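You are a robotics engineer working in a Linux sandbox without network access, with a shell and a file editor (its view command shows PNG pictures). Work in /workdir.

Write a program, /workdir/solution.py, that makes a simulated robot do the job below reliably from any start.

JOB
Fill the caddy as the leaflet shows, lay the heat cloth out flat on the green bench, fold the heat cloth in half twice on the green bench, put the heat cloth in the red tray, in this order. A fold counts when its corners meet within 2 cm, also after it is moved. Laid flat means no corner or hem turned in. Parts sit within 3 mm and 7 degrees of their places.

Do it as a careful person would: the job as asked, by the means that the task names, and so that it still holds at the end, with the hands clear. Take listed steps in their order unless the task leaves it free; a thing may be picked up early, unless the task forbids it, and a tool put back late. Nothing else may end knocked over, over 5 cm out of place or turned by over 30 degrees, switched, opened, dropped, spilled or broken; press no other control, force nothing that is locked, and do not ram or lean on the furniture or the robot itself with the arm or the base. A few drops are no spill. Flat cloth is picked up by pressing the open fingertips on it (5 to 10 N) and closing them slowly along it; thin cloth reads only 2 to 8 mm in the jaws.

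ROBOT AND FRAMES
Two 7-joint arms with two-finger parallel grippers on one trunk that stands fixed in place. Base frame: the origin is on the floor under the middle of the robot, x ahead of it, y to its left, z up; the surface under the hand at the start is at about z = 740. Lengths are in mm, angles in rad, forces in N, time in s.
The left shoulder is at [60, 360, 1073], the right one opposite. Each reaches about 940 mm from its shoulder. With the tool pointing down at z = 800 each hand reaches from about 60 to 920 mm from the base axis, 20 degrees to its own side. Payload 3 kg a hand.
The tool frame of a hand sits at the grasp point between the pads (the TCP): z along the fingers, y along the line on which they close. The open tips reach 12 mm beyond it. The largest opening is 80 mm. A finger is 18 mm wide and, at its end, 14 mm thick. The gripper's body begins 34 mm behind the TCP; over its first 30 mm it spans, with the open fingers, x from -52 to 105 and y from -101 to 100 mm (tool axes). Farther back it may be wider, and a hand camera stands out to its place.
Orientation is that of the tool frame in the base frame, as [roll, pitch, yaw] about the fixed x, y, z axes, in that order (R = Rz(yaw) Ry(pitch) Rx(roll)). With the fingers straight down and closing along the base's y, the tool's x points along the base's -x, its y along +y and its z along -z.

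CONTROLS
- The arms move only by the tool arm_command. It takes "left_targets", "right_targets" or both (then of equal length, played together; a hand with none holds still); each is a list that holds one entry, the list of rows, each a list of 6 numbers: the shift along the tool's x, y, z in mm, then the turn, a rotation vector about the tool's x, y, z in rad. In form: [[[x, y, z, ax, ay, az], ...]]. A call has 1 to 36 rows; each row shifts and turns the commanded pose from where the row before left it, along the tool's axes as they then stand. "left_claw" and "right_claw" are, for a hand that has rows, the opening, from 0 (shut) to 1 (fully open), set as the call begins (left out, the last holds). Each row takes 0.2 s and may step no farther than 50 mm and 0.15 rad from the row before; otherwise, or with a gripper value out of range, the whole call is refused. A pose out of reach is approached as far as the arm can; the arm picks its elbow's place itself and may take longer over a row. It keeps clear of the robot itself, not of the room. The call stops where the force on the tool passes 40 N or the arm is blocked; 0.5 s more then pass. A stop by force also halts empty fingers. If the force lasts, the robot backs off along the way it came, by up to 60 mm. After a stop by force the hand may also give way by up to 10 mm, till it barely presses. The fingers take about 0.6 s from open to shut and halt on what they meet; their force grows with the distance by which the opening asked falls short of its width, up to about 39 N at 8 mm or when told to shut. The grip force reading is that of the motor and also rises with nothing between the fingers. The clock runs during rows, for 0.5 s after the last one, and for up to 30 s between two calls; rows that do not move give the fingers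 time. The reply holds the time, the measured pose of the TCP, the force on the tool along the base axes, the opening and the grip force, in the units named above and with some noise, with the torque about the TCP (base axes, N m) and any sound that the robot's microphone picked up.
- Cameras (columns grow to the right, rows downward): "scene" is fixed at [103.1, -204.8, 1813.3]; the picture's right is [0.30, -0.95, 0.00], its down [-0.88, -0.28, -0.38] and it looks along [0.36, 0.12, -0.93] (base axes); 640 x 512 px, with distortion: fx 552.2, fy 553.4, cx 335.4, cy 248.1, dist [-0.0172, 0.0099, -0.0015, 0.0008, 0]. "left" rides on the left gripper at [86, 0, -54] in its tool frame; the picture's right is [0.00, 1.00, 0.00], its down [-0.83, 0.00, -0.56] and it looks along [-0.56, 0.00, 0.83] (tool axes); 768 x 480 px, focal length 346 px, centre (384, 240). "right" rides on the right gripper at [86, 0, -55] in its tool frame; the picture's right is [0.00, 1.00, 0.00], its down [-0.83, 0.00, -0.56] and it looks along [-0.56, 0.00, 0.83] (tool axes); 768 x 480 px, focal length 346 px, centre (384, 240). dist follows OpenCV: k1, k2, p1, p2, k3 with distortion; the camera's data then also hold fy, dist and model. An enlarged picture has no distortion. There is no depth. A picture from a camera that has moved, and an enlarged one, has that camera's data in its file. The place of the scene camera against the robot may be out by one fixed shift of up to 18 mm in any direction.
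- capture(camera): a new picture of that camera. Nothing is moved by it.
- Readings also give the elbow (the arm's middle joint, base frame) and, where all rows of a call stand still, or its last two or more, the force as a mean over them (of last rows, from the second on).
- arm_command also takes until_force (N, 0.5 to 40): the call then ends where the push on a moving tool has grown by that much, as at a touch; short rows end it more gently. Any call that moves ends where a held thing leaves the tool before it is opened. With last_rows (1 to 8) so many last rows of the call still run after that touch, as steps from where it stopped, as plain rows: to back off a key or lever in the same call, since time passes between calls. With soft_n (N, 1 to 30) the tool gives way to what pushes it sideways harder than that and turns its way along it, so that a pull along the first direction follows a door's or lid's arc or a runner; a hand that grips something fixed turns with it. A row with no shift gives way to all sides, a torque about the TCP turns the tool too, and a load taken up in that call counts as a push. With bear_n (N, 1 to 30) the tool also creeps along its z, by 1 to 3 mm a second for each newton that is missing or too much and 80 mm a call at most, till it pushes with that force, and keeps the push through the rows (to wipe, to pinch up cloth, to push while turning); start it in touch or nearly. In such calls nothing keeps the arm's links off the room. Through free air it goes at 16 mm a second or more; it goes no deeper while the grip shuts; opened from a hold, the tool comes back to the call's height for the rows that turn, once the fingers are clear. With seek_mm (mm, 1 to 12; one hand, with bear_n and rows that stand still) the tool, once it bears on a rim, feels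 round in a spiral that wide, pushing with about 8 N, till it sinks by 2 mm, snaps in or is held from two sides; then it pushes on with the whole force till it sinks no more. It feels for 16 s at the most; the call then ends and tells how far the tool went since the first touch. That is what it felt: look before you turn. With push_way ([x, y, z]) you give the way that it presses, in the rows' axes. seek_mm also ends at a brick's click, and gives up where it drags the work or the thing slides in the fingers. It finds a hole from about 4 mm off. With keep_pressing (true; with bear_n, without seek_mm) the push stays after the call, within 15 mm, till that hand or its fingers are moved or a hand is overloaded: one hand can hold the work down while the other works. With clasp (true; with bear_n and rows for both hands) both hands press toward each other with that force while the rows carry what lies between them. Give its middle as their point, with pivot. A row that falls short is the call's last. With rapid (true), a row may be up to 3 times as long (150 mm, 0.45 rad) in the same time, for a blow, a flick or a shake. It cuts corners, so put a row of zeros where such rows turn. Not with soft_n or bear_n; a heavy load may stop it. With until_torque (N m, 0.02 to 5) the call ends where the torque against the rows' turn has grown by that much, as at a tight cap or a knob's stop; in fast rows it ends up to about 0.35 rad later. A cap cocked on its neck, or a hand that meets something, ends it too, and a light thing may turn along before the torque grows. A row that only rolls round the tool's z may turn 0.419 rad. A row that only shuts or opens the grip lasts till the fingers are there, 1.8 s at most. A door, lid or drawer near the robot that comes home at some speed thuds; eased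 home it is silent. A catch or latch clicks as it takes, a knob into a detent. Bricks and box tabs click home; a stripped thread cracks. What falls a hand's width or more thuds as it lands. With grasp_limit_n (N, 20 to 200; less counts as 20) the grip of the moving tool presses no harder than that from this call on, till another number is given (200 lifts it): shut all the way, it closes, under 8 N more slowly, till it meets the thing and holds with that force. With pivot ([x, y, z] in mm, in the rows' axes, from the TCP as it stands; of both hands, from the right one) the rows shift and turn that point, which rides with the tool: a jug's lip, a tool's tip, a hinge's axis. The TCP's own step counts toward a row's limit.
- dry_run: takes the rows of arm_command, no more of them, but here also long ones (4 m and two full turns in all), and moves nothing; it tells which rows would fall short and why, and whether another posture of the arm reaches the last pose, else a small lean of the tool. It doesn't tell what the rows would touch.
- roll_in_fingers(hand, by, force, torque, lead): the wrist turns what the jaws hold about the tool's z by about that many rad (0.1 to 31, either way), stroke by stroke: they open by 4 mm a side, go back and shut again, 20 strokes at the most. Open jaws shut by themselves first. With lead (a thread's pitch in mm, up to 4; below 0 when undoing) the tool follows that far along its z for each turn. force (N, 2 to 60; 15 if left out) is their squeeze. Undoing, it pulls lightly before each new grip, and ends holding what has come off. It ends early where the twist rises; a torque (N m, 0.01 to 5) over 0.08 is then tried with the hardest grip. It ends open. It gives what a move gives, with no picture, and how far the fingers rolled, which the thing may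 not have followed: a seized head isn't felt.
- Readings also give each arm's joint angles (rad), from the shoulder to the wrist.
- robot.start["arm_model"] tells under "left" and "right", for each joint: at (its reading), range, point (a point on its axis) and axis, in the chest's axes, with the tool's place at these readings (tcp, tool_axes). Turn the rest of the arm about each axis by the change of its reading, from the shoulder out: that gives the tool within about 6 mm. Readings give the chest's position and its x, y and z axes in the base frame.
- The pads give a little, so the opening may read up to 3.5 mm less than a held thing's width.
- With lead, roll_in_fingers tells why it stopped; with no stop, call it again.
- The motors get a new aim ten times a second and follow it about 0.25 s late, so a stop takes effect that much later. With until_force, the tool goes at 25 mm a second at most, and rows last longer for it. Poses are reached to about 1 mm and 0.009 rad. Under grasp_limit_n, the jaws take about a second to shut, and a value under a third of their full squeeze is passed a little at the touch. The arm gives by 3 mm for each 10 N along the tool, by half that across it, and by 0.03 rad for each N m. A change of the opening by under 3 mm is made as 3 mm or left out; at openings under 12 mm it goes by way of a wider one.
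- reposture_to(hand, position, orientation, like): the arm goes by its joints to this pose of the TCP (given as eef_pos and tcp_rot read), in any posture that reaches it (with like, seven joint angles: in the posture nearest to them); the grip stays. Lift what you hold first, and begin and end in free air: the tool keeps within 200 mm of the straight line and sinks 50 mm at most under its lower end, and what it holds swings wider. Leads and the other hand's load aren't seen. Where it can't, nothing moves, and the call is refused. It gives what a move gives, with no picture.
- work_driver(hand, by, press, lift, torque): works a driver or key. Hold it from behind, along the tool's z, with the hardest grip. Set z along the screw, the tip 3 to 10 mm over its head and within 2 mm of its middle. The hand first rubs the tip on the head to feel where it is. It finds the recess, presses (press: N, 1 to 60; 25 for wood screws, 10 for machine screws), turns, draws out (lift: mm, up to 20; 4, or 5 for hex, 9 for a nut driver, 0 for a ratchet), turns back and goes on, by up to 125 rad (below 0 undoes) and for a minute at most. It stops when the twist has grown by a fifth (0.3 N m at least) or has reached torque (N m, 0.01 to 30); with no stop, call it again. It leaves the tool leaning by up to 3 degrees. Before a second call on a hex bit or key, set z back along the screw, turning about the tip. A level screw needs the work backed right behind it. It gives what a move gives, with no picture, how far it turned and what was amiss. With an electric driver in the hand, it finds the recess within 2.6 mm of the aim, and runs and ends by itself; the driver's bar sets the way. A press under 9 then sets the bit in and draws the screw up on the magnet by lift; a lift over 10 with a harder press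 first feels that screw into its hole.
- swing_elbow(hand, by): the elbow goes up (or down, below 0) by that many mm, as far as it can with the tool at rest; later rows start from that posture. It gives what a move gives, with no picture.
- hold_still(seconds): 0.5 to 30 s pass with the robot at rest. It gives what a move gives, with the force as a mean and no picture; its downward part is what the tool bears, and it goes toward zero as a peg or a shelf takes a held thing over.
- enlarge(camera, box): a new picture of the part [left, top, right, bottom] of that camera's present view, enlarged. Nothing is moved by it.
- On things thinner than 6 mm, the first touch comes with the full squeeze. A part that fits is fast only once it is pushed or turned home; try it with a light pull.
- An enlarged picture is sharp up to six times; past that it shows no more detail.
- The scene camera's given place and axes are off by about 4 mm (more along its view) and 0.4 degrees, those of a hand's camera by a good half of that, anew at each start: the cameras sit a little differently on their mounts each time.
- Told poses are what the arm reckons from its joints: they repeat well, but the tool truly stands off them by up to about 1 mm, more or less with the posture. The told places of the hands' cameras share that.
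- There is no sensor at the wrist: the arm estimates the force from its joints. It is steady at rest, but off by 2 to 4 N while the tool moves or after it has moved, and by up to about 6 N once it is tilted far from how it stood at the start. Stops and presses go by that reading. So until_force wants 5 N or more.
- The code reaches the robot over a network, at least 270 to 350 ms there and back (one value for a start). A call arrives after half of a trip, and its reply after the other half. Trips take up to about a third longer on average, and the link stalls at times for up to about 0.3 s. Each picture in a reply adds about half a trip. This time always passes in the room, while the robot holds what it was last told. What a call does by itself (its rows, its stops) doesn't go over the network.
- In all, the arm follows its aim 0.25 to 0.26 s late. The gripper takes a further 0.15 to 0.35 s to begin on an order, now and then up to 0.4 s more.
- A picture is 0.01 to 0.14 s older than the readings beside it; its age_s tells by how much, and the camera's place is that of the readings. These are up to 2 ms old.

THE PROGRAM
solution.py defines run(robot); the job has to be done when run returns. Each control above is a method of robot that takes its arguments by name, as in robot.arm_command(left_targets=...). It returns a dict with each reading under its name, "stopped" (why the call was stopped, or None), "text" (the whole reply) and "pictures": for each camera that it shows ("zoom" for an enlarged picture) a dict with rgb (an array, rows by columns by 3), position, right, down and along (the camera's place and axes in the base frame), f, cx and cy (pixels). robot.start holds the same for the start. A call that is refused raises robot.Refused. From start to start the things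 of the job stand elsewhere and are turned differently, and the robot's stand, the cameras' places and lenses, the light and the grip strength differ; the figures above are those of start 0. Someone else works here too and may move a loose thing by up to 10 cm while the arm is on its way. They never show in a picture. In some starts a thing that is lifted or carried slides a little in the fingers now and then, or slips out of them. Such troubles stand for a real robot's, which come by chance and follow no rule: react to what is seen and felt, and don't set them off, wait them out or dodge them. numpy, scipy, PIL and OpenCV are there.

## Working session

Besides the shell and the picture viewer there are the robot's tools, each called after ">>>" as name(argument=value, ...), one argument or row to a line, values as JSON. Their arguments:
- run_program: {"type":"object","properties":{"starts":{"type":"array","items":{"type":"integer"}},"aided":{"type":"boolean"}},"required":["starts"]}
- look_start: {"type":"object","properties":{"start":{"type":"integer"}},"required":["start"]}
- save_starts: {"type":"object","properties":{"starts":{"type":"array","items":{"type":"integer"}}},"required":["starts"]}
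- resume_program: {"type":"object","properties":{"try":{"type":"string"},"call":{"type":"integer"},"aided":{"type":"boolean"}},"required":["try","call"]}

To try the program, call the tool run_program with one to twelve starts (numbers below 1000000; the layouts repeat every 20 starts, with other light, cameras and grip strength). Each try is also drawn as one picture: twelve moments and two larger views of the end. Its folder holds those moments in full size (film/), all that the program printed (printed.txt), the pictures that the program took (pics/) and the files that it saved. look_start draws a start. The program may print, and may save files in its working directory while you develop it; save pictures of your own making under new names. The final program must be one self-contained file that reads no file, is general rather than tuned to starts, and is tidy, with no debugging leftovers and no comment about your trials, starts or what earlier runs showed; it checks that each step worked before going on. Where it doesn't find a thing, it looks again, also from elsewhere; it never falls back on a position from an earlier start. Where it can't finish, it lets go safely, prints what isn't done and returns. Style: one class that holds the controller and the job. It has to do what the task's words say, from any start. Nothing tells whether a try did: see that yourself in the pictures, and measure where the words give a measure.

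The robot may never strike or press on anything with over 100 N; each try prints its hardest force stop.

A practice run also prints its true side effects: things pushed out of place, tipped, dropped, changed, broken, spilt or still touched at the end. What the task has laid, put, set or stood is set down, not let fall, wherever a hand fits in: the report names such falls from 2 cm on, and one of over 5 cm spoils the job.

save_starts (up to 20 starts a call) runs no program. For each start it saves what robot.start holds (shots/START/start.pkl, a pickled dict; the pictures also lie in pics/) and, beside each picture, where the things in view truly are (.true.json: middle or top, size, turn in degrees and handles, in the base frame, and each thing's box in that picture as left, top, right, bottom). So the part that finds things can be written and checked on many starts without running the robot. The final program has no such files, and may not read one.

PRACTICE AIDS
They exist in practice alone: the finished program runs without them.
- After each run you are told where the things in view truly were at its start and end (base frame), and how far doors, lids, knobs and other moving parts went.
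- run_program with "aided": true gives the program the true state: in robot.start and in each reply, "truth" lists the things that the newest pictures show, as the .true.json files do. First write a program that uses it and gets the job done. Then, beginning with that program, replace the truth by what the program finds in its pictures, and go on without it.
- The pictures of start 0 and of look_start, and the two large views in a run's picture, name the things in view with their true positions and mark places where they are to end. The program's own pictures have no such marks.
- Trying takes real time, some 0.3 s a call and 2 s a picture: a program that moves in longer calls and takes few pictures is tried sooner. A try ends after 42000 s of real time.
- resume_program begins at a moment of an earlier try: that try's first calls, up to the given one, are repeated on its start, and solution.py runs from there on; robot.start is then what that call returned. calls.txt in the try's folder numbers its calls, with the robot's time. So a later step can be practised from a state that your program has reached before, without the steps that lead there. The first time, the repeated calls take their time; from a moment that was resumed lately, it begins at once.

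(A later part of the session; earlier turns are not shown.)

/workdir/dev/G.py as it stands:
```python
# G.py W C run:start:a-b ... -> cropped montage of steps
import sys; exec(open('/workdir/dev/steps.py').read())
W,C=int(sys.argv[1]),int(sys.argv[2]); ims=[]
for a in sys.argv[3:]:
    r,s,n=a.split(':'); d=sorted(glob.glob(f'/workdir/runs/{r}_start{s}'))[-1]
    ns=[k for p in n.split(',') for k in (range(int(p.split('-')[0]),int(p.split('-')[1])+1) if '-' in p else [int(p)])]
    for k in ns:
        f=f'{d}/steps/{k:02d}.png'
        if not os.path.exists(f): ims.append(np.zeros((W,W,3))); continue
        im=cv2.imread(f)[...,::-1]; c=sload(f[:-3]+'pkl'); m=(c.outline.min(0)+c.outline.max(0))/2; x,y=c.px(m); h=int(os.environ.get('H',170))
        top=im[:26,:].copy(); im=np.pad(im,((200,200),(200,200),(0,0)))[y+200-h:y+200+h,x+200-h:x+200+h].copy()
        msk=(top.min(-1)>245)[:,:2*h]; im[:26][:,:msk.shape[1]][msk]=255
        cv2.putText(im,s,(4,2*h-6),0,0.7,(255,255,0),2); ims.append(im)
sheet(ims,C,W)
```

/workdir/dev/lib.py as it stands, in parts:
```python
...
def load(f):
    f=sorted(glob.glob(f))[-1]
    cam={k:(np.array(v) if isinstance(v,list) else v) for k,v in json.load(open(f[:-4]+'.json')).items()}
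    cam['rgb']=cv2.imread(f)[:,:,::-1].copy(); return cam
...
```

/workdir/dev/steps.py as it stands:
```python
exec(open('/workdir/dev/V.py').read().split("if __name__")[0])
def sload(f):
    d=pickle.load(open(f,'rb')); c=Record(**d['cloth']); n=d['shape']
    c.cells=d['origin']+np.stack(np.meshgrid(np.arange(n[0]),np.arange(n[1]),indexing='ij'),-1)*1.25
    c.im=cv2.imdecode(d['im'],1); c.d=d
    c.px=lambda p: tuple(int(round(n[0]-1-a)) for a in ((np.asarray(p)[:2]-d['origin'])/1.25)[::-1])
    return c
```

View /workdir/v/m.png

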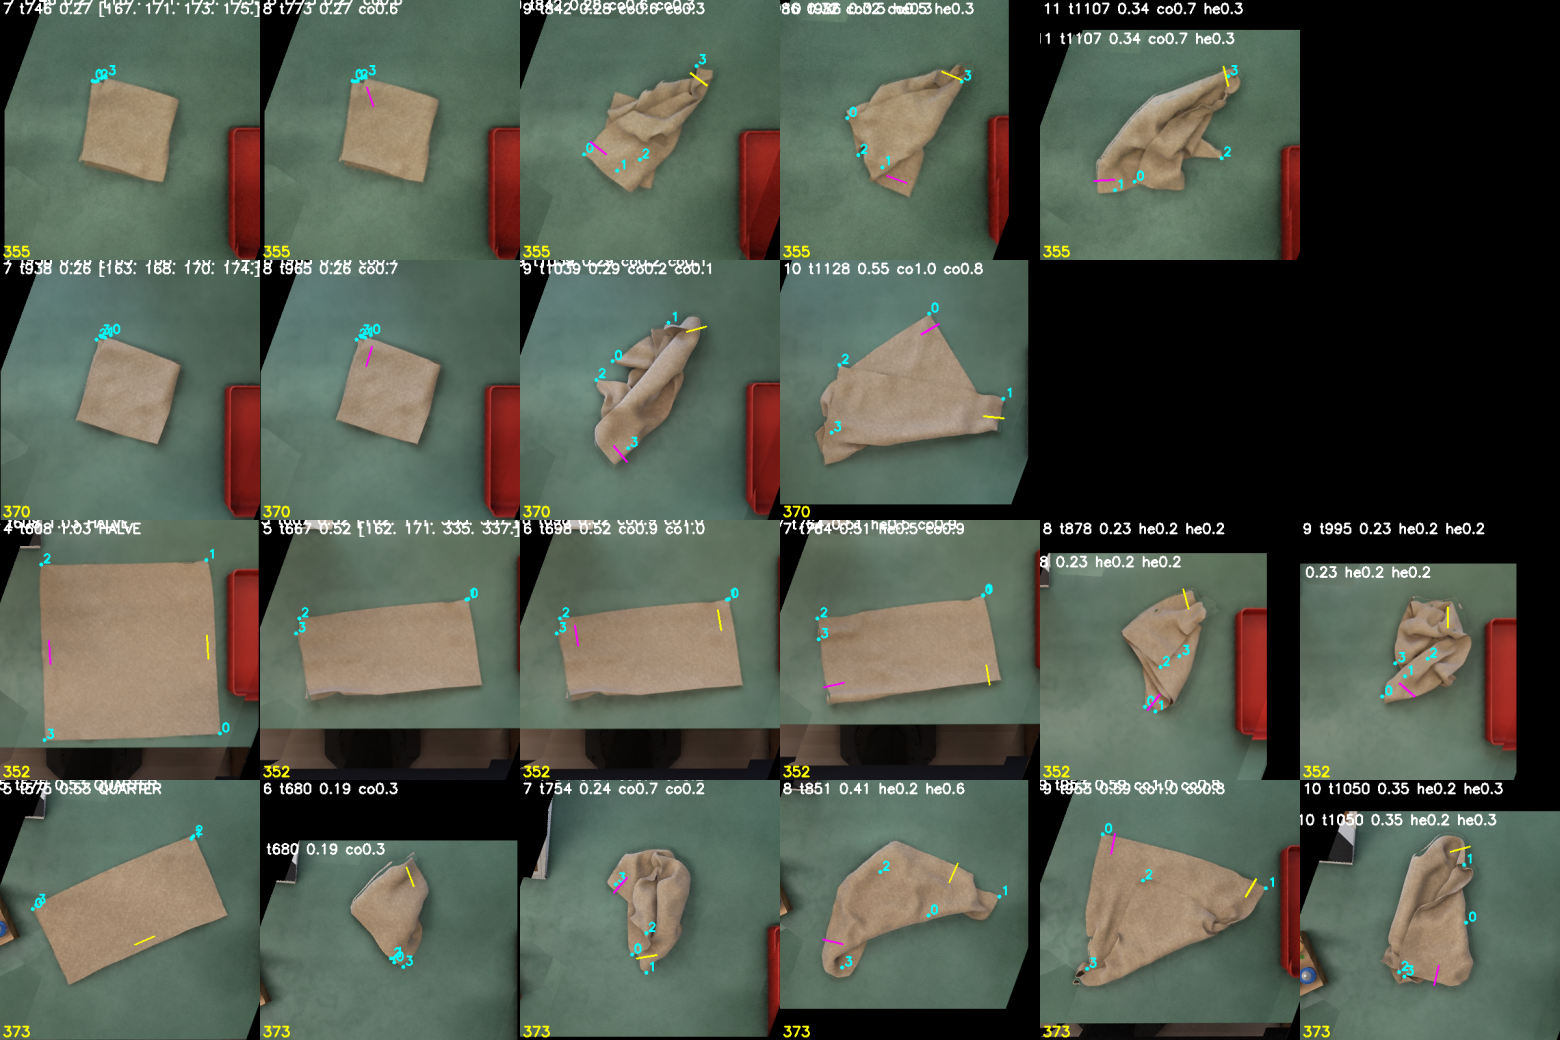

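```bash
cd /workdir; grep -c SINK runs/158_start*/log.txt | tr '\n' ' '; awk '/\[77[0-9]\] STEP/,/\[84[0-9]\]/' runs/158_start355/log.txt | cut -c1-300; awk '/\[69[0-9]\] STEP/,/\[79[0-9]\]/' runs/158_start352/log.txt | cut -c1-300; awk '/\] STEP 4/,/\] STEP 5/' runs/158_start352/log.txt | cut -c1-300;  H=230 python dev/G.py 195 8 158:367:1,2,3,4,5,6,7,8 158:353:1,2,3,4,5,6,7,8 158:360:8,9,10,11 158:363:12,13,14,15 2>&1 | tail -3
```

```text
runs/158_start342/log.txt:0 runs/158_start349/log.txt:0 runs/158_start350/log.txt:0 runs/158_start352/log.txt:0 runs/158_start353/log.txt:0 runs/158_start355/log.txt:0 runs/158_start359/log.txt:0 runs/158_start360/log.txt:0 runs/158_start363/log.txt:0 runs/158_start367/log.txt:0 runs/158_start370/log.txt:0 runs/158_start373/log.txt:0 [773] STEP 8 [[645.0, -50.0, 745.0], [643.0, -54.0, 742.0], [645.0, -60.0, 741.0], [653.0, -75.0, 741.0]] {'left': (([614., -83., 752., -72.,   0.,   0.]), 39)}
[773] kinds {'left': 'corner'}
[785] pinch [('left', (757.6), 2.4, 31.8)]
[794] can_follow no
[804] move ('ELBOW', [('left', ([ 322.,  171., 1122.]), ([ 642., -214.,  766.,  -45.,  -24.,   -0.]))])
[805] laid [2.4]
[810] ATTEMPT 1
[828] cloth (([ 556.14, -133.43]), (0.28348829201101927))
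[828] flaws False [(([ 530., -196.]), 173, 17, 19, 'T', 0), (([626., -71.]), 175, 3, 6, '', 0), (([ 679., -235.]), 108, 17, 19, 'T', 0), (([ 651., -166.]), 99, 25, 35, 'T', 0), (([468., -52.]), 46, 17, 17, 'T', 0), (([ 435., -107.]), 23, 23, 25, 'T', 0), (([ 666., -266.]), 9, 19, 19, 'T', 0)]
[842] STEP 9 [[510.0, -12.0, 741.0], [478.0, -76.0, 741.0], [499.0, -119.0, 743.0], [680.0, -228.0, 757.0]] {'right': (([ 654., -232.,  753.,  141.,    0.,    2.]), 39), 'left': (([522., -39., 753., -38.,   0.,  -2.]), 39)}
[698] STEP 6 [[520.0, -215.0, 741.0], [519.0, -211.0, 743.0], [482.0, 110.0, 741.0], [454.0, 116.0, 741.0]] {'right': (([ 479., -197.,  752.,  100.,    0.,    0.]), 39), 'left': (([449.,  78., 752., -82.,   0.,   0.]), 39)}
[698] kinds {'right': 'corner', 'left': 'corner'}
[710] pinch [('right', (756.3), 0.0, 30.8), ('left', (755.8), 2.3, 38.7)]
[733] ATTEMPT 1
[750] cloth (([412.  , -64.69]), (0.5146206382001837))
[750] flaws False [(([330., -81.]), 161, 19, 17, 'T', 0), (([322.,  87.]), 1, 27, 21, 'T', 0), (([305.,  81.]), 4, 25, 25, 'T', 0), (([ 356., -245.]), 0, 10, 11, '', 0)]
[764] STEP 7 [[519.0, -209.0, 741.0], [518.0, -209.0, 743.0], [474.0, 109.0, 741.0], [434.0, 107.0, 741.0]] {'left': (([ 346.,   78.,  753., -168.,    0.,    2.]), 39), 'right': (([ 365., -219.,  753.,   99.,    0.,   -2.]), 39)}
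[764] kinds {'left': 'hem', 'right': 'corner'}
[775] pinch [('left', (755.6), 3.5, 34.6), ('right', (755.3), 2.3, 37.2)]
[782] taut 287.8 [(3.5, ([-1.2, -3.8,  0. ])), (2.3, ([-0.5,  2.7,  0.2]))]
[782] lay -1 124 330 0 False
[793] laid [3.5, 2.3]
[608] STEP 4 [[297.0, -296.0, 741.0], [631.0, -270.0, 741.0], [622.0, 48.0, 741.0], [285.0, 41.0, 741.0]] {'right': (([ 463., -273.,  752.,   92.,    0.,    0.]), 45), 'left': (([454.,  31., 752., -88.,   0.,   0.]), 45)}
[608] halve to [430.   -70.   181.84] {0, 3}
[626] pinch [('right', (755.0), 2.7, 20.2), ('left', (755.8), 2.3, 38.7)]
[645] ironed ('', [5, 28]) [2.0, 0.0]
[667] cloth (([419.79, -64.89]), (0.5150080348943985))
[667] FOLDED 330.0 True [162. 171. 335. 337.] [8.0, 4.0] ('', [5, 29])
[667] STEP 5 [[520.0, -215.0, 741.0], [519.0, -211.0, 743.0], [482.0, 110.0, 741.0], [454.0, 116.0, 741.0]] None
```

View /workdir/v/m.png

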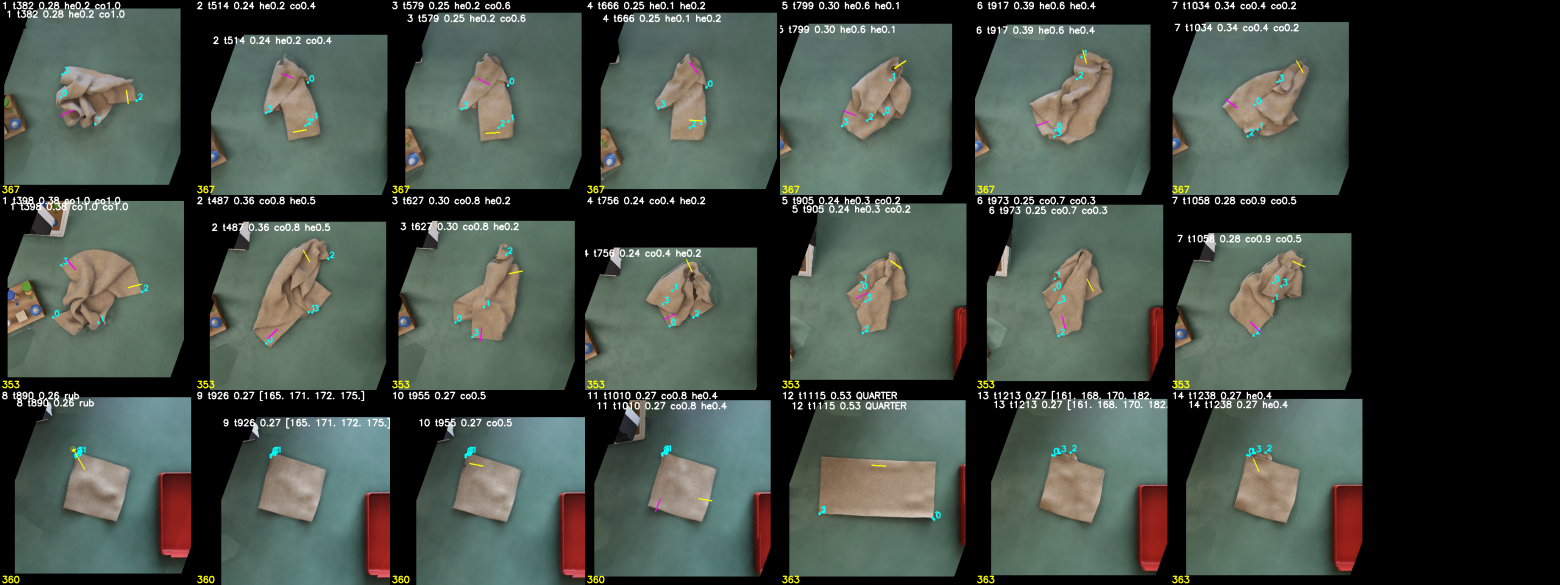

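```bash
cd /workdir; python - <<'E'
import pickle,glob,cv2,numpy as np
ims=[]
for d in ('runs/158_start355','runs/158_start363','runs/158_start349'):
    n=0
    for f in sorted(glob.glob(d+'/views/*.pkl')):
        v=pickle.load(open(f,'rb'))
        if v['hand']=='right' and v['focal']<400 and v['pose'][1]<-250 and n<1:
            n+=1; print(f,v['pose'].round()); ims.append(cv2.imdecode(v['png'],1)[...,::-1])
f=sorted(glob.glob('runs/158_start355/views/*.pkl'))
for g in f:
    v=pickle.load(open(g,'rb'))
    if v['hand']=='right' and v['focal']<400 and abs(v['pose'][3])>50 and len(ims)<4: print(g,v['pose'].round()); ims.append(cv2.imdecode(v['png'],1)[...,::-1])
cv2.imwrite('v/m.png',np.vstack([np.hstack(ims[:2]),np.hstack(ims[2:4])]))
E
grep -B8 "leant" runs/158_start349/log.txt | cut -c1-250
```

```text
runs/158_start355/views/030.pkl [ 509. -338. 1139.    0.   34.   -0.]
runs/158_start363/views/030.pkl [ 512. -336. 1138.    0.   34.    0.]
runs/158_start349/views/029.pkl [ 656. -332. 1137.    0.   34.    0.]
runs/158_start355/views/033.pkl [ 462. -127. 1139.  115.   34.   -0.]
[815] rubstop None
[822] rubbed ([[0, 0, 11], [2, -1, 0], [-8, -4, 2], [3, 0, 11]], [15])
[835] cloth (([641.26, -14.92]), (0.26662936179981633))
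[835] FOLDED 165.0 True [168. 169. 170. 172.] [15.0] ([[0, 0, 11], [2, -1, 0], [-8, -4, 2], [3, 0, 11]], [15])
[835] STEP 10 [[601.0, 94.0, 752.0], [603.0, 93.0, 741.0], [593.0, 90.0, 743.0], [604.0, 94.0, 752.0]] None
[840] ragged 63 [600.  96.] 110 16.37 15.0
[840] fin [ 671.71 -108.73] corner [ 683.01 -129.45] angle -70.03
[869] tray [ 590. -342.    0.] [ 590. -339.    0.] 0.0
[874] move (['the right upper arm leant on something, up to 101 N', 'stopped in row 9 (right hand): the arm was blocked (upper arm on something outside); the commanded pose is now the measured one'], [('right', ([ 425., -396., 1087.,   18.,    4.,   
```

View /workdir/v/m.png

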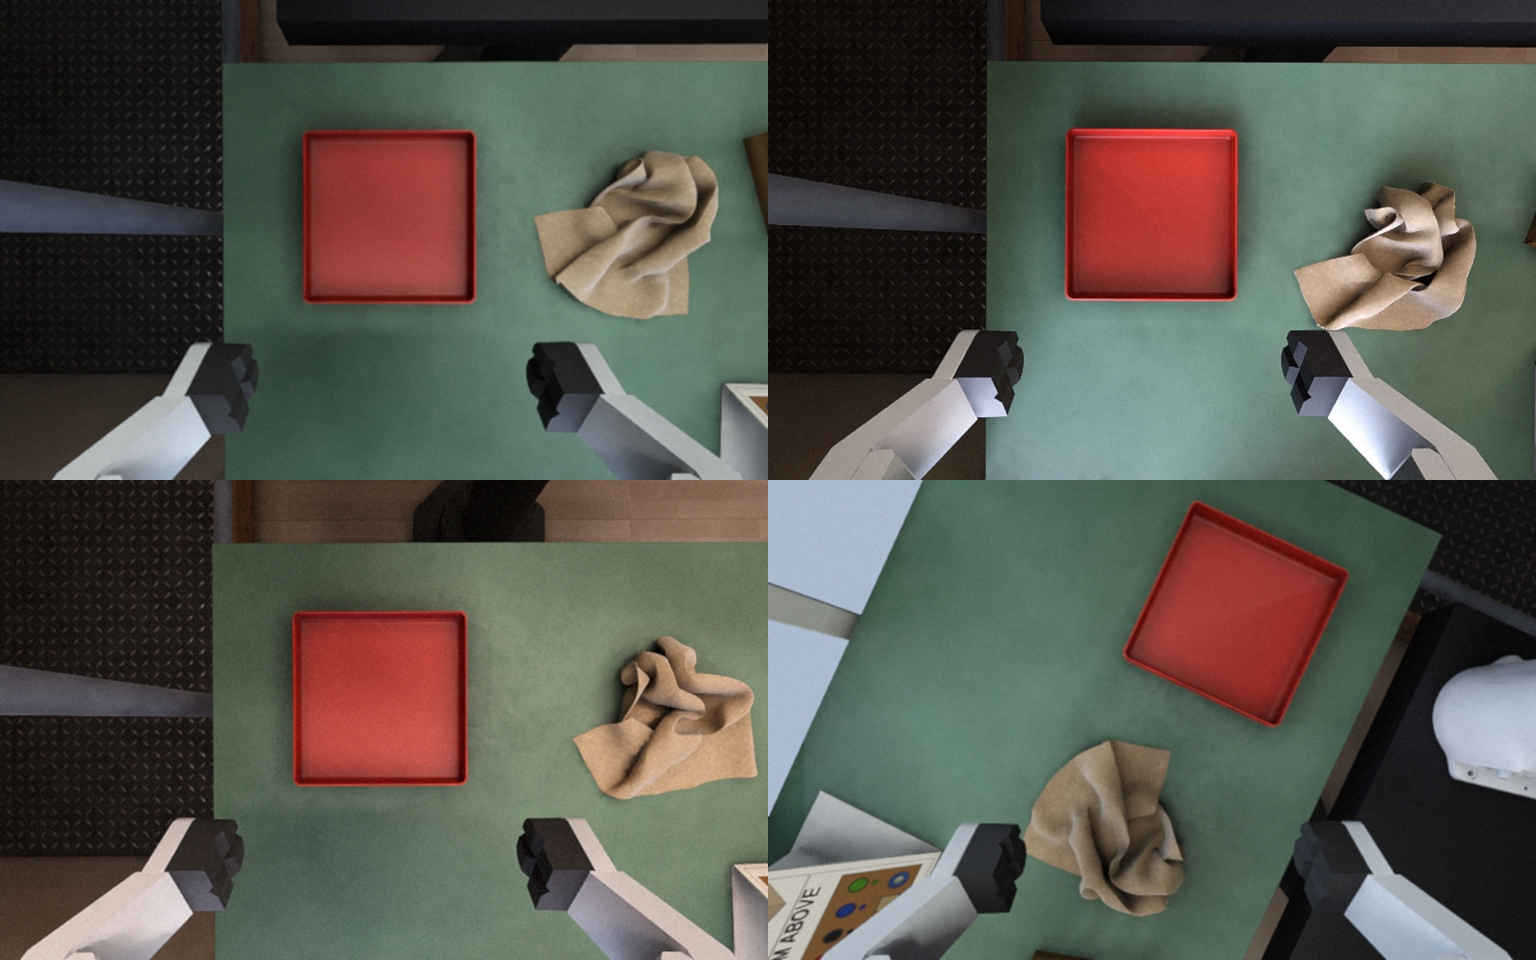

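```bash
cd /workdir; python - <<'E'
import json,numpy as np,cv2,glob
from PIL import Image
out=[]
for d in sorted(glob.glob('shots/*')):
    c=json.load(open(f'{d}/pics/000_scene.json')); im=np.array(Image.open(f'{d}/pics/000_scene.png').convert('RGB'))
    T=json.load(open(f'{d}/pics/000_scene.true.json')); T=T if isinstance(T,list) else T.get('things',T)
    b=[t.get('middle',t.get('top')) for t in T if 'bench' in t['name']][0]
    xs=np.arange(-300,460,50); P=np.c_[b[0]-130+xs,0*xs+b[1]-607-77,0*xs+1058]-c['position']
    z=P@c['along']; u=(P@c['right'])/z*c['f']+c['cx']; v=(P@c['down'])/z*c['f']+c['cy']
    ok=(u>0)&(u<640)&(v>0)&(v<512)
    if ok.sum()>1:
        im=np.uint8(255*(im/255)**0.6)
        for a,bb,x in zip(u[ok],v[ok],xs[ok]): cv2.circle(im,(int(a),int(bb)),2,(255,255,0) if x else (255,0,0),-1)
        print(d,xs[ok].min(),xs[ok].max()); out.append((xs[ok].max(),im))
out=[o for _,o in sorted(out,key=lambda e:-e[0])][:4]
while len(out)<4: out.append(0*out[0])
cv2.imwrite('v/m.png',np.vstack([np.hstack(out[i:i+2]) for i in (0,2)])[...,::-1])
E
```

```text
shots/16 -300 450
shots/2 -300 -200
```

View /workdir/v/m.png

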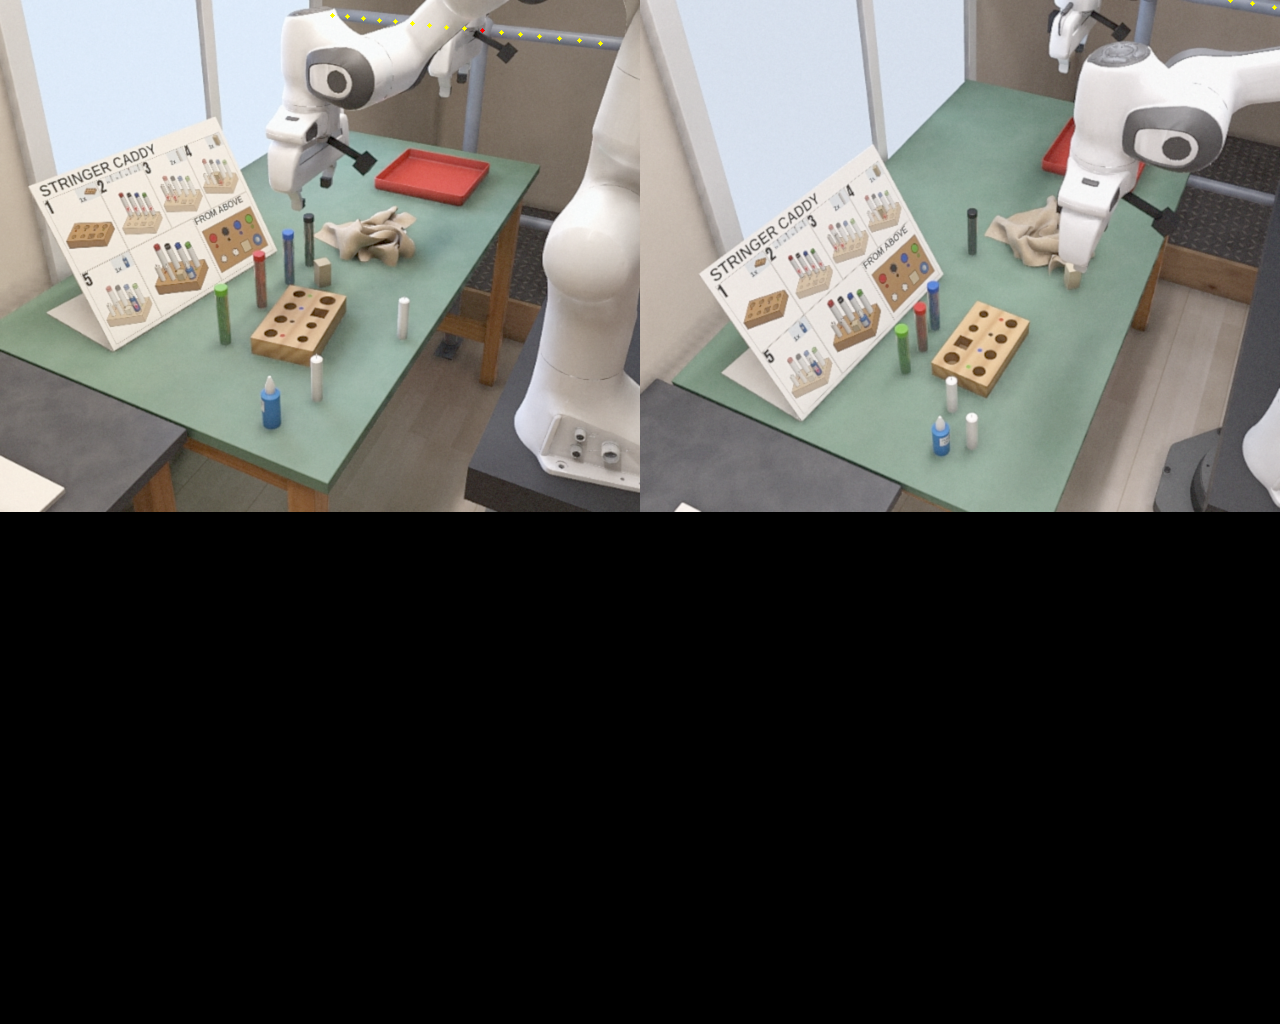

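```bash
cd /workdir; for s in 350 352 367 370 373; do echo == $s; grep -h -B1 -A1 "left the tool" runs/158_start$s/log.txt | grep -vE "hang|soft|^--" | sed -E 's/the thing that it held//; s/the commanded pose is now the measured one//' | cut -c1-250 | head -14; done; grep -h taut runs/15[578]_start*/log.txt | awk '{printf "%d ", $3}'
```

```text
== 350
[432] laid [2.2, 2.4]
[452] move (['stopped in row 8 (left hand): the held thing left the tool; '], [('left', ([640., -14., 762., -90.,  -8.,   0.]), ([666., -15., 754., -90.,  -8.,   0.])), ('right', ([ 639., -205.,  761.,   90.,   -8.,   -0.]), ([ 666., -205.,  754.,   
[475] cloth (([509.5 , -76.23]), (0.8534492653810836))
[1099] pinch [('right', (758.5), 3.2, 37.8)]
[1109] grip ('stopped in row 3 (right hand): the held thing left the tool; ', [('right', ([421.1, -94.8, 758.5]), ([ 0.3,  2.3, -0.4]), 6.4)])
[1131] move (['stopped in row 34 (right hand): the held thing left the tool; '], [('right', ([ 757., -702.,  855.,   17.,  -15.,  -51.]), ([ 758., -661.,  785.,   10.,  -21.,  -26.]))])
== 352
[456] laid [2.3, 2.7]
[482] move (['stopped in row 3 (left hand): the held thing left the tool; '], [('left', ([597., -42., 769., -90.,  -8.,   0.]), ([597., -42., 771., -90.,  -8.,   0.])), ('right', ([ 596., -178.,  769.,   90.,   -8.,   -0.]), ([ 596., -178.,  770.,   
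[503] cloth (([ 454.56, -102.67]), (0.5222824839302111))
== 367
[517] move ('ELBOW', [('left', ([ 357.,  244., 1145.]), ([ 656., -114.,  785., -201.,    8.,   -0.]))])
[526] move (['stopped in row 3 (left hand): the held thing left the tool; '], [('left', ([ 657., -115.,  759., -202.,    8.,    0.]), ([ 658., -115.,  762., -202.,    8.,    0.])), ('right', ([ 493., -152.,  761.,    9.,   -8.,   -0.]), ([ 494., -152
[527] pinch [('left', (759.4), 3.4, 26.6), ('right', (761.2), 0.0, 20.4)]
[579] kinds {'left': 'hem', 'right': 'corner'}
[590] move (['stopped in row 4 (left hand): the held thing left the tool; '], [('left', ([ 643., -108.,  758., -208.,    0.,    0.]), ([ 644., -109.,  761., -208.,    0.,    0.])), ('right', ([ 489., -134.,  759.,    3.,   -8.,   -0.]), ([ 490., -134
[592] pinch [('left', (758.0), 3.6, 25.1), ('right', (759.9), 0.0, 16.3)]
[715] laid [3.1, 2.2]
[738] move (['stopped in row 3 (left hand): the held thing left the tool; '], [('left', ([636., -16., 825., -80.,  -8.,  -0.]), ([636., -17., 900., -80.,  -8.,  -0.])), ('right', ([ 673., -236.,  826.,  100.,   -8.,   -0.]), ([ 674., -236.,  900.,  1
[747] swing left [-48.2, 162.0, 1309.0]
== 370
[132] fit blue [515.19 184.07   0.  ] 0.86
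[139] move (['stopped in row 5 (left hand): the held thing left the tool; '], [('left', ([ 515.,  184.,  944., -150.,    0.,   -0.]), ([ 441.,  415.,  980., -148.,    0.,   -0.]))])
[182] lying blue [475.21 256.38 285.98] 0.69
[899] move (['stopped in row 36 (right hand): the held thing left the tool; '], [('right', ([ 754., -144.,  778.,    0.,  -23.,   -0.]), ([ 755., -115.,  779.,    0.,  -23.,    0.]))])
[900] move (['stopped in row 1 (right hand): the held thing left the tool; '], [('right', ([ 755., -131.,  779.,    0.,  -23.,    0.]), ([ 755., -115.,  779.,    0.,  -23.,    0.]))])
[903] move (['stopped in row 5 (right hand): the held thing left the tool; '], [('right', ([710., -93., 779.,  15., -23.,   0.]), ([ 474., -224.,  778.,  110.,  -23.,    0.]))])
[909] stack 1 45 [-17   0   5  -9] [ 9  0 -9  1] [3 3 6 6] 28 28 4.1
[1133] move ('ELBOW', [('left', ([ 274.,  124., 1143.]), ([ 586., -173.,  753., -150.,    0.,   -2.]))])
[1138] move (['stopped in row 4 (left hand): the held thing left the tool; '], [('right', ([ 417., -297.,  756.,   -7.,   -0.,    2.]), ([ 417., -296.,  758.,   -7.,    0.,    2.])), ('left', ([ 586., -172.,  754., -150.,    0.,   -2.]), ([ 586., -17
[1140] pinch [('right', (756.0), 2.7, 37.9), ('left', (754.4), 2.0, 37.9)]
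== 373
[609] move (['stopped in row 30 (right hand): the held thing left the tool; '], [('right', ([ 756., -546., 1015.,    0.,  -23.,   -0.]), ([ 755., -546., 1016.,    0.,  -23.,    0.]))])
[614] move (['stopped in row 8 (right hand): the held thing left the tool; '], [('right', ([ 755., -594., 1004.,   16.,  -10.,  -57.]), ([ 755., -717.,  785.,   10.,  -21.,  -26.]))])
[622] move (['the right forearm leant on something, up to 22 N', 'stopped in row 33 (right hand): the arm was blocked; '], [('right', ([ 755., -747.,  826.,   14.,  -18.,  -39.]), ([ 755., -717.,  785.,   10.,  -21.,  -26.]))])
[884] laid [2.3, 2.5]
[910] move (['stopped in row 3 (right hand): the held thing left the tool; '], [('left', ([306., -57., 811., -65.,  -0.,  -0.]), ([306., -58., 900., -65.,  -0.,  -0.])), ('right', ([ 427., -318.,  810.,  115.,    0.,   -0.]), ([ 427., -318.,  900.,  
[929] cloth (([ 444.9, -172.6]), (0.5913538797061524))
[1089] laid [3.0, 2.5]
[1116] move (['stopped in row 1 (left hand): the held thing left the tool; '], [('left', ([317., -82., 783., -65.,  -0.,   0.]), ([317., -82., 900., -65.,  -0.,   0.])), ('right', ([ 416., -294.,  783.,  115.,   -0.,   -0.]), ([ 416., -294.,  900.,  
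[1140] laid [1.8]
194 286 215 288 182 286 239 289 288 288 172 248 287 287 288 222 287 195 286 288 246 287 213 288 263 287 286 273 287 284 229 287 239 287 181 272 288 192 287 266 139 210 286 286 268 286 199 313 312 313 249 247 245 232 266 288 285 287 153 197 222 248 291 291 298 314 247 222 247 247 205 287 285 287 203 144 248 218 313 312 312 204 247 245 247 189 287 288 287 246 246 248 176 287 228 275 187 287 286 285 287 132 270 287 247 238 286 271 287 220 201 287 262 269 288 287 189 286 286 287 211 288 145 175 287 287 288 247 219 287 288 243 182 287 288 205 259 288 287 288 234 
```

```bash
cd /workdir; cp -r src bak/src_158; cat dev/ed.py; cat build.sh; sed -n 1,75p src/10_vision.py; cat dev/smoke.py | head -80
```

```text
def edit(p, *pairs):
    p='/workdir/'+(p if '/' in p else 'src/'+p); s=open(p).read()
    for a,b in pairs:
        assert s.count(a)==1,(p,a,s.count(a)); s=s.replace(a,b)
    open(p,'w').write(s)
def between(p, a, b, new):
    p='/workdir/'+(p if '/' in p else 'src/'+p); s=open(p).read(); i=s.index(a); j=s.index(b,i+1) if b else len(s)
    open(p,'w').write(s[:i]+new+s[j:])
#!/bin/bash
# build.sh [dev-run-file]
cd /workdir
if [ -n "$1" ]; then cat src/*.py dev/hooks.py dev/$1.py > solution.py
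else cat src/*.py src/final/run.py | grep -vE '^\s*(self\.(note|show|stack|report)\(|save_state\(|cloth\.views = )' | sed 's/for attempt in range/for _ in range/' > solution.py; fi
python -m py_compile solution.py && wc -l solution.py
"""Fill the stringer caddy, spread the heat cloth, fold it twice and put it in the red tray.

Lengths are in mm and angles in degrees, in the robot's base frame, unless said otherwise.
"""
from contextlib import suppress
from itertools import combinations, islice, product
from types import SimpleNamespace as Record

import cv2
import numpy as np
from scipy.ndimage import binary_fill_holes, map_coordinates, minimum_filter1d
from scipy.optimize import least_squares
from scipy.spatial import KDTree
from scipy.spatial.transform import Rotation

BENCH = 740.0
UP = np.array([0.0, 0.0, 1.0])

# The caddy in its own frame: x along the rows, y toward the row of tubes.
CADDY_HALF = (85.0, 55.0)
CADDY_TOP = BENCH + 34
HOLE_FLOOR = BENCH + 8
TUBE_HOLES = [(-63.0, 28.0), (-21.0, 28.0), (21.0, 28.0), (63.0, 28.0)]
DOTS = [(x, 7.0) for x, _ in TUBE_HOLES]
CANDLE_HOLES = [(-60.0, -28.0), (-20.0, -28.0)]
BLOCK_HOLE = (19.0, -28.0)
GLUE_HOLE = (60.0, -28.0)
HOLE_RADII = [11.9] * 4 + [9.7, 9.7, 14.0, 14.9]
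TUBE_COLOURS = ('red', 'black', 'blue', 'green')

# Per kind of part: the band of heights that shows its colour, and the heights to grip it at.
TUBE = Record(radius=11.1, height=114.0, band=(101.5, 113.2), grips=(90, 100, 108), square=False)
PARTS = {
    **{colour: TUBE for colour in TUBE_COLOURS},
    'candle': Record(radius=9.0, height=85.0, band=(0.0, 74.8), grips=(58, 65, 72), square=False),
    'block': Record(radius=12.8, height=50.0, band=(0.3, 49.6), grips=(43, 46, 50), square=True),
    'glue': Record(radius=13.8, height=88.0, band=(0.0, 62.0), grips=(57, 61, 65), square=False),
}

# Ranges of log(red/green), log(blue/green) and log(green), each relative to the bench's own.
COLOURS = {
    'red': ((0.7, 9), (-0.17, 0.5), (-9, 9)),
    'black': ((0.02, 0.4), (0.05, 0.48), (-9, -0.15)),
    'blue': ((-0.5, 0.15), (0.48, 9), (-9, 9)),
    'green': ((-9, 0.02), (-9, -0.27), (-9, 9)),
    'candle': ((0.06, 0.36), (0.01, 0.38), (-0.6, 9)),
    'block': ((0.14, 0.45), (-0.25, 0.2), (-0.85, 9)),
    'glue': ((-9, -0.05), (0.38, 9), (-9, 9)),
    'wood': ((0.35, 0.75), (-0.42, -0.07), (-0.4, 9)),
    'paper': ((0.12, 0.38), (0.0, 0.28), (-0.45, 9)),
    'cloth': ((0.16, 0.62), (-0.35, 0.33), (-9, 9)),
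    'bench': ((-0.22, 0.1), (-0.15, 0.27), (-9, 9)),
}
PALE = ('block', 'candle', 'cloth', 'paper')  # these turn white in strong light


# ---------------------------------------------------------------- geometry

def heading(angle):
    """Level unit vector(s) at the given angle from the x axis."""
    a = np.radians(angle)
    return np.stack([np.cos(a), np.sin(a)], -1)


def bearing(vector):
    return np.degrees(np.arctan2(vector[1], vector[0]))


def wrap(angle, period=360):
    return (angle + period / 2) % period - period / 2


def norm(vector):
    return np.linalg.norm(vector, axis=-1)

import os,subprocess; subprocess.run(['/workdir/build.sh',os.environ.get('B','run_all')]); os.makedirs('/tmp/smoke',exist_ok=True); os.chdir('/tmp/smoke'); open('log.txt','w')
exec(open('/workdir/dev/steps.py').read()); exec(open('/workdir/solution.py').read())
PARKED={'left': tool_pose((400, 330), 1080, -40), 'right': tool_pose((400, -350), 1080, 20)}
class Fake:
    Refused=KeyError; start={}
    def __init__(s): s.p={h:PARKED[h].copy() for h in PARKED}; s.w={h:80 for h in PARKED}; s.t=0
    def hold_still(s,**k): return s.read()
    def read(s):
        r=dict(t=s.t,stopped=None,text='')
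        for h,p in s.p.items():
            r.update({h+'_eef_pos':p[:3].copy(),h+'_tcp_rot':orientation(p).as_euler('xyz'),h+'_gripper_width':s.w[h],h+'_finger_force':20,h+'_elbow':[0,0,1400],h+'_wrist_force':[0,0,0],h+'_wrist_torque':[0,0,0],
                      h+'_joint angles':[0]*6+[np.radians(p[3]-bearing(wrist_offset(h,p)))*(1 if h=='left' else -1)]})
        return r
    def arm_command(s,**k):
        for h in s.p:
            rows=k.get(h+'_targets',[[]])[0]; assert len(rows)<=36
            for r in rows:
                r=np.array(r); assert norm(r[:3])<=50 and norm(r[3:])<=0.15,r
                R=orientation(s.p[h]); e=(R*Rotation.from_rotvec(r[3:])*DOWN.inv()).as_euler('ZYX',degrees=True); e[0]=s.p[h][3]+wrap(e[0]-s.p[h][3]); s.p[h]=np.r_[s.p[h][:3]+R.apply(r[:3]),e]
            if h+'_claw' in k: s.w[h]=max(k[h+'_claw']*80,6)
            s.t+=0.2*len(rows)
        return s.read()
    def dry_run(s,**k): return dict(text='every row is in reach')
def fake_job(run):
    job=Job.__new__(Job); job.robot=Fake(); job.readings=job.robot.read(); job.parking=PARKED; job.nv=0; job.avoided=[]; job.look=lambda *a: None; vars(job).update(pickle.load(open(f'/workdir/runs/{run}/state.pkl','rb'))); return job
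def rect(pose,a,b):
    cells=grid(np.array(pose[:2])-260,np.array(pose[:2])+260,1.25); mask=gap(box(pose,(-a/2,-b/2),(a/2,b/2)),cells)<0
    return Record(cells=cells,mask=mask,heights=np.float32(mask*1.5),outline=outline_of(mask,cells),centre=np.array(pose[:2]),share=a*b/330**2)
Job.show=lambda s,c,p,t='': s.note(t,p and {h:q.round() for h,q in p.poses.items()})
def _cloth_w(s, **k):
    r=_ac(s, **k)
    for h in s.p:
        if s.w[h]==6: s.w[h]=4.8
    return s.read()
_ac=Fake.arm_command; Fake.arm_command=_cloth_w
if __name__=='__main__':
  for run in sys.argv[1:]:
    job=fake_job(run); t=time.time(); job.loose=[]; job.tray=np.array(job.tray if job.tray_home is None else job.tray_home); job.tray_home=job.tray.copy(); job.bench=box((0,0,0),(job.bench[:,0].min(),job.tray[1]-232),job.bench.max(0)); job.truth=lambda: None
    _st=Job.slide_tray; asides=[]
    def slide(a):
        asides.append(round(a)); job.see_tray=lambda: setattr(job,'tray',job.tray_home-(0,a,0)); _st(job,a)
    job.slide_tray=slide; job.make_room()
    c=rect(job.square,330,330); c.outline=c.outline+0.03*(c.outline-c.centre)[:,::-1]*(1,0)
    job.see_cloth=lambda p: c; job.see_corner=lambda *a: 30; job.released=[]
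    h=job.halve(c); q=job.quarter(rect(h,165,330),h[2])
    ok=q and job.stow(rect(np.r_[q.place[:2],q.place[2]+45],165,165),q.place[2],q.twist); job.slide_tray(0)
    print(run[4:],job.tray.round(),'sq',job.square,'half',h.round(),'q',q and (q.place.round(),int(q.twist),*[(a[0],int(p[4]),q.paths[a][2][:2].round(),round(q.cost)) for a,p in q.poses.items()]),q and (ok-job.tray).round(),asides,round(time.time()-t,1))
    if os.environ.get('Q'): continue
    job.make_room(); job.note=lambda *a: None; t=time.time()
    c=rect(job.square,330,305); c.share=.93; res=[]
    job.show=lambda c,p,t='': res.append((t,p and len(p.poses),p and round(p.cost)))
    for f in find_flaws(c): job.rub(c,stroking(f),f.way); f.lack=10; job.rub(c,pressing(f),f.way)
    job.relay(rect(job.square,330,330),find_holds(rect(job.square,330,330)),True)
    c=rect(job.square+(0,0,45),165,165); job.unfold(job.square,20); print('   ',res,round(time.time()-t,1))
```

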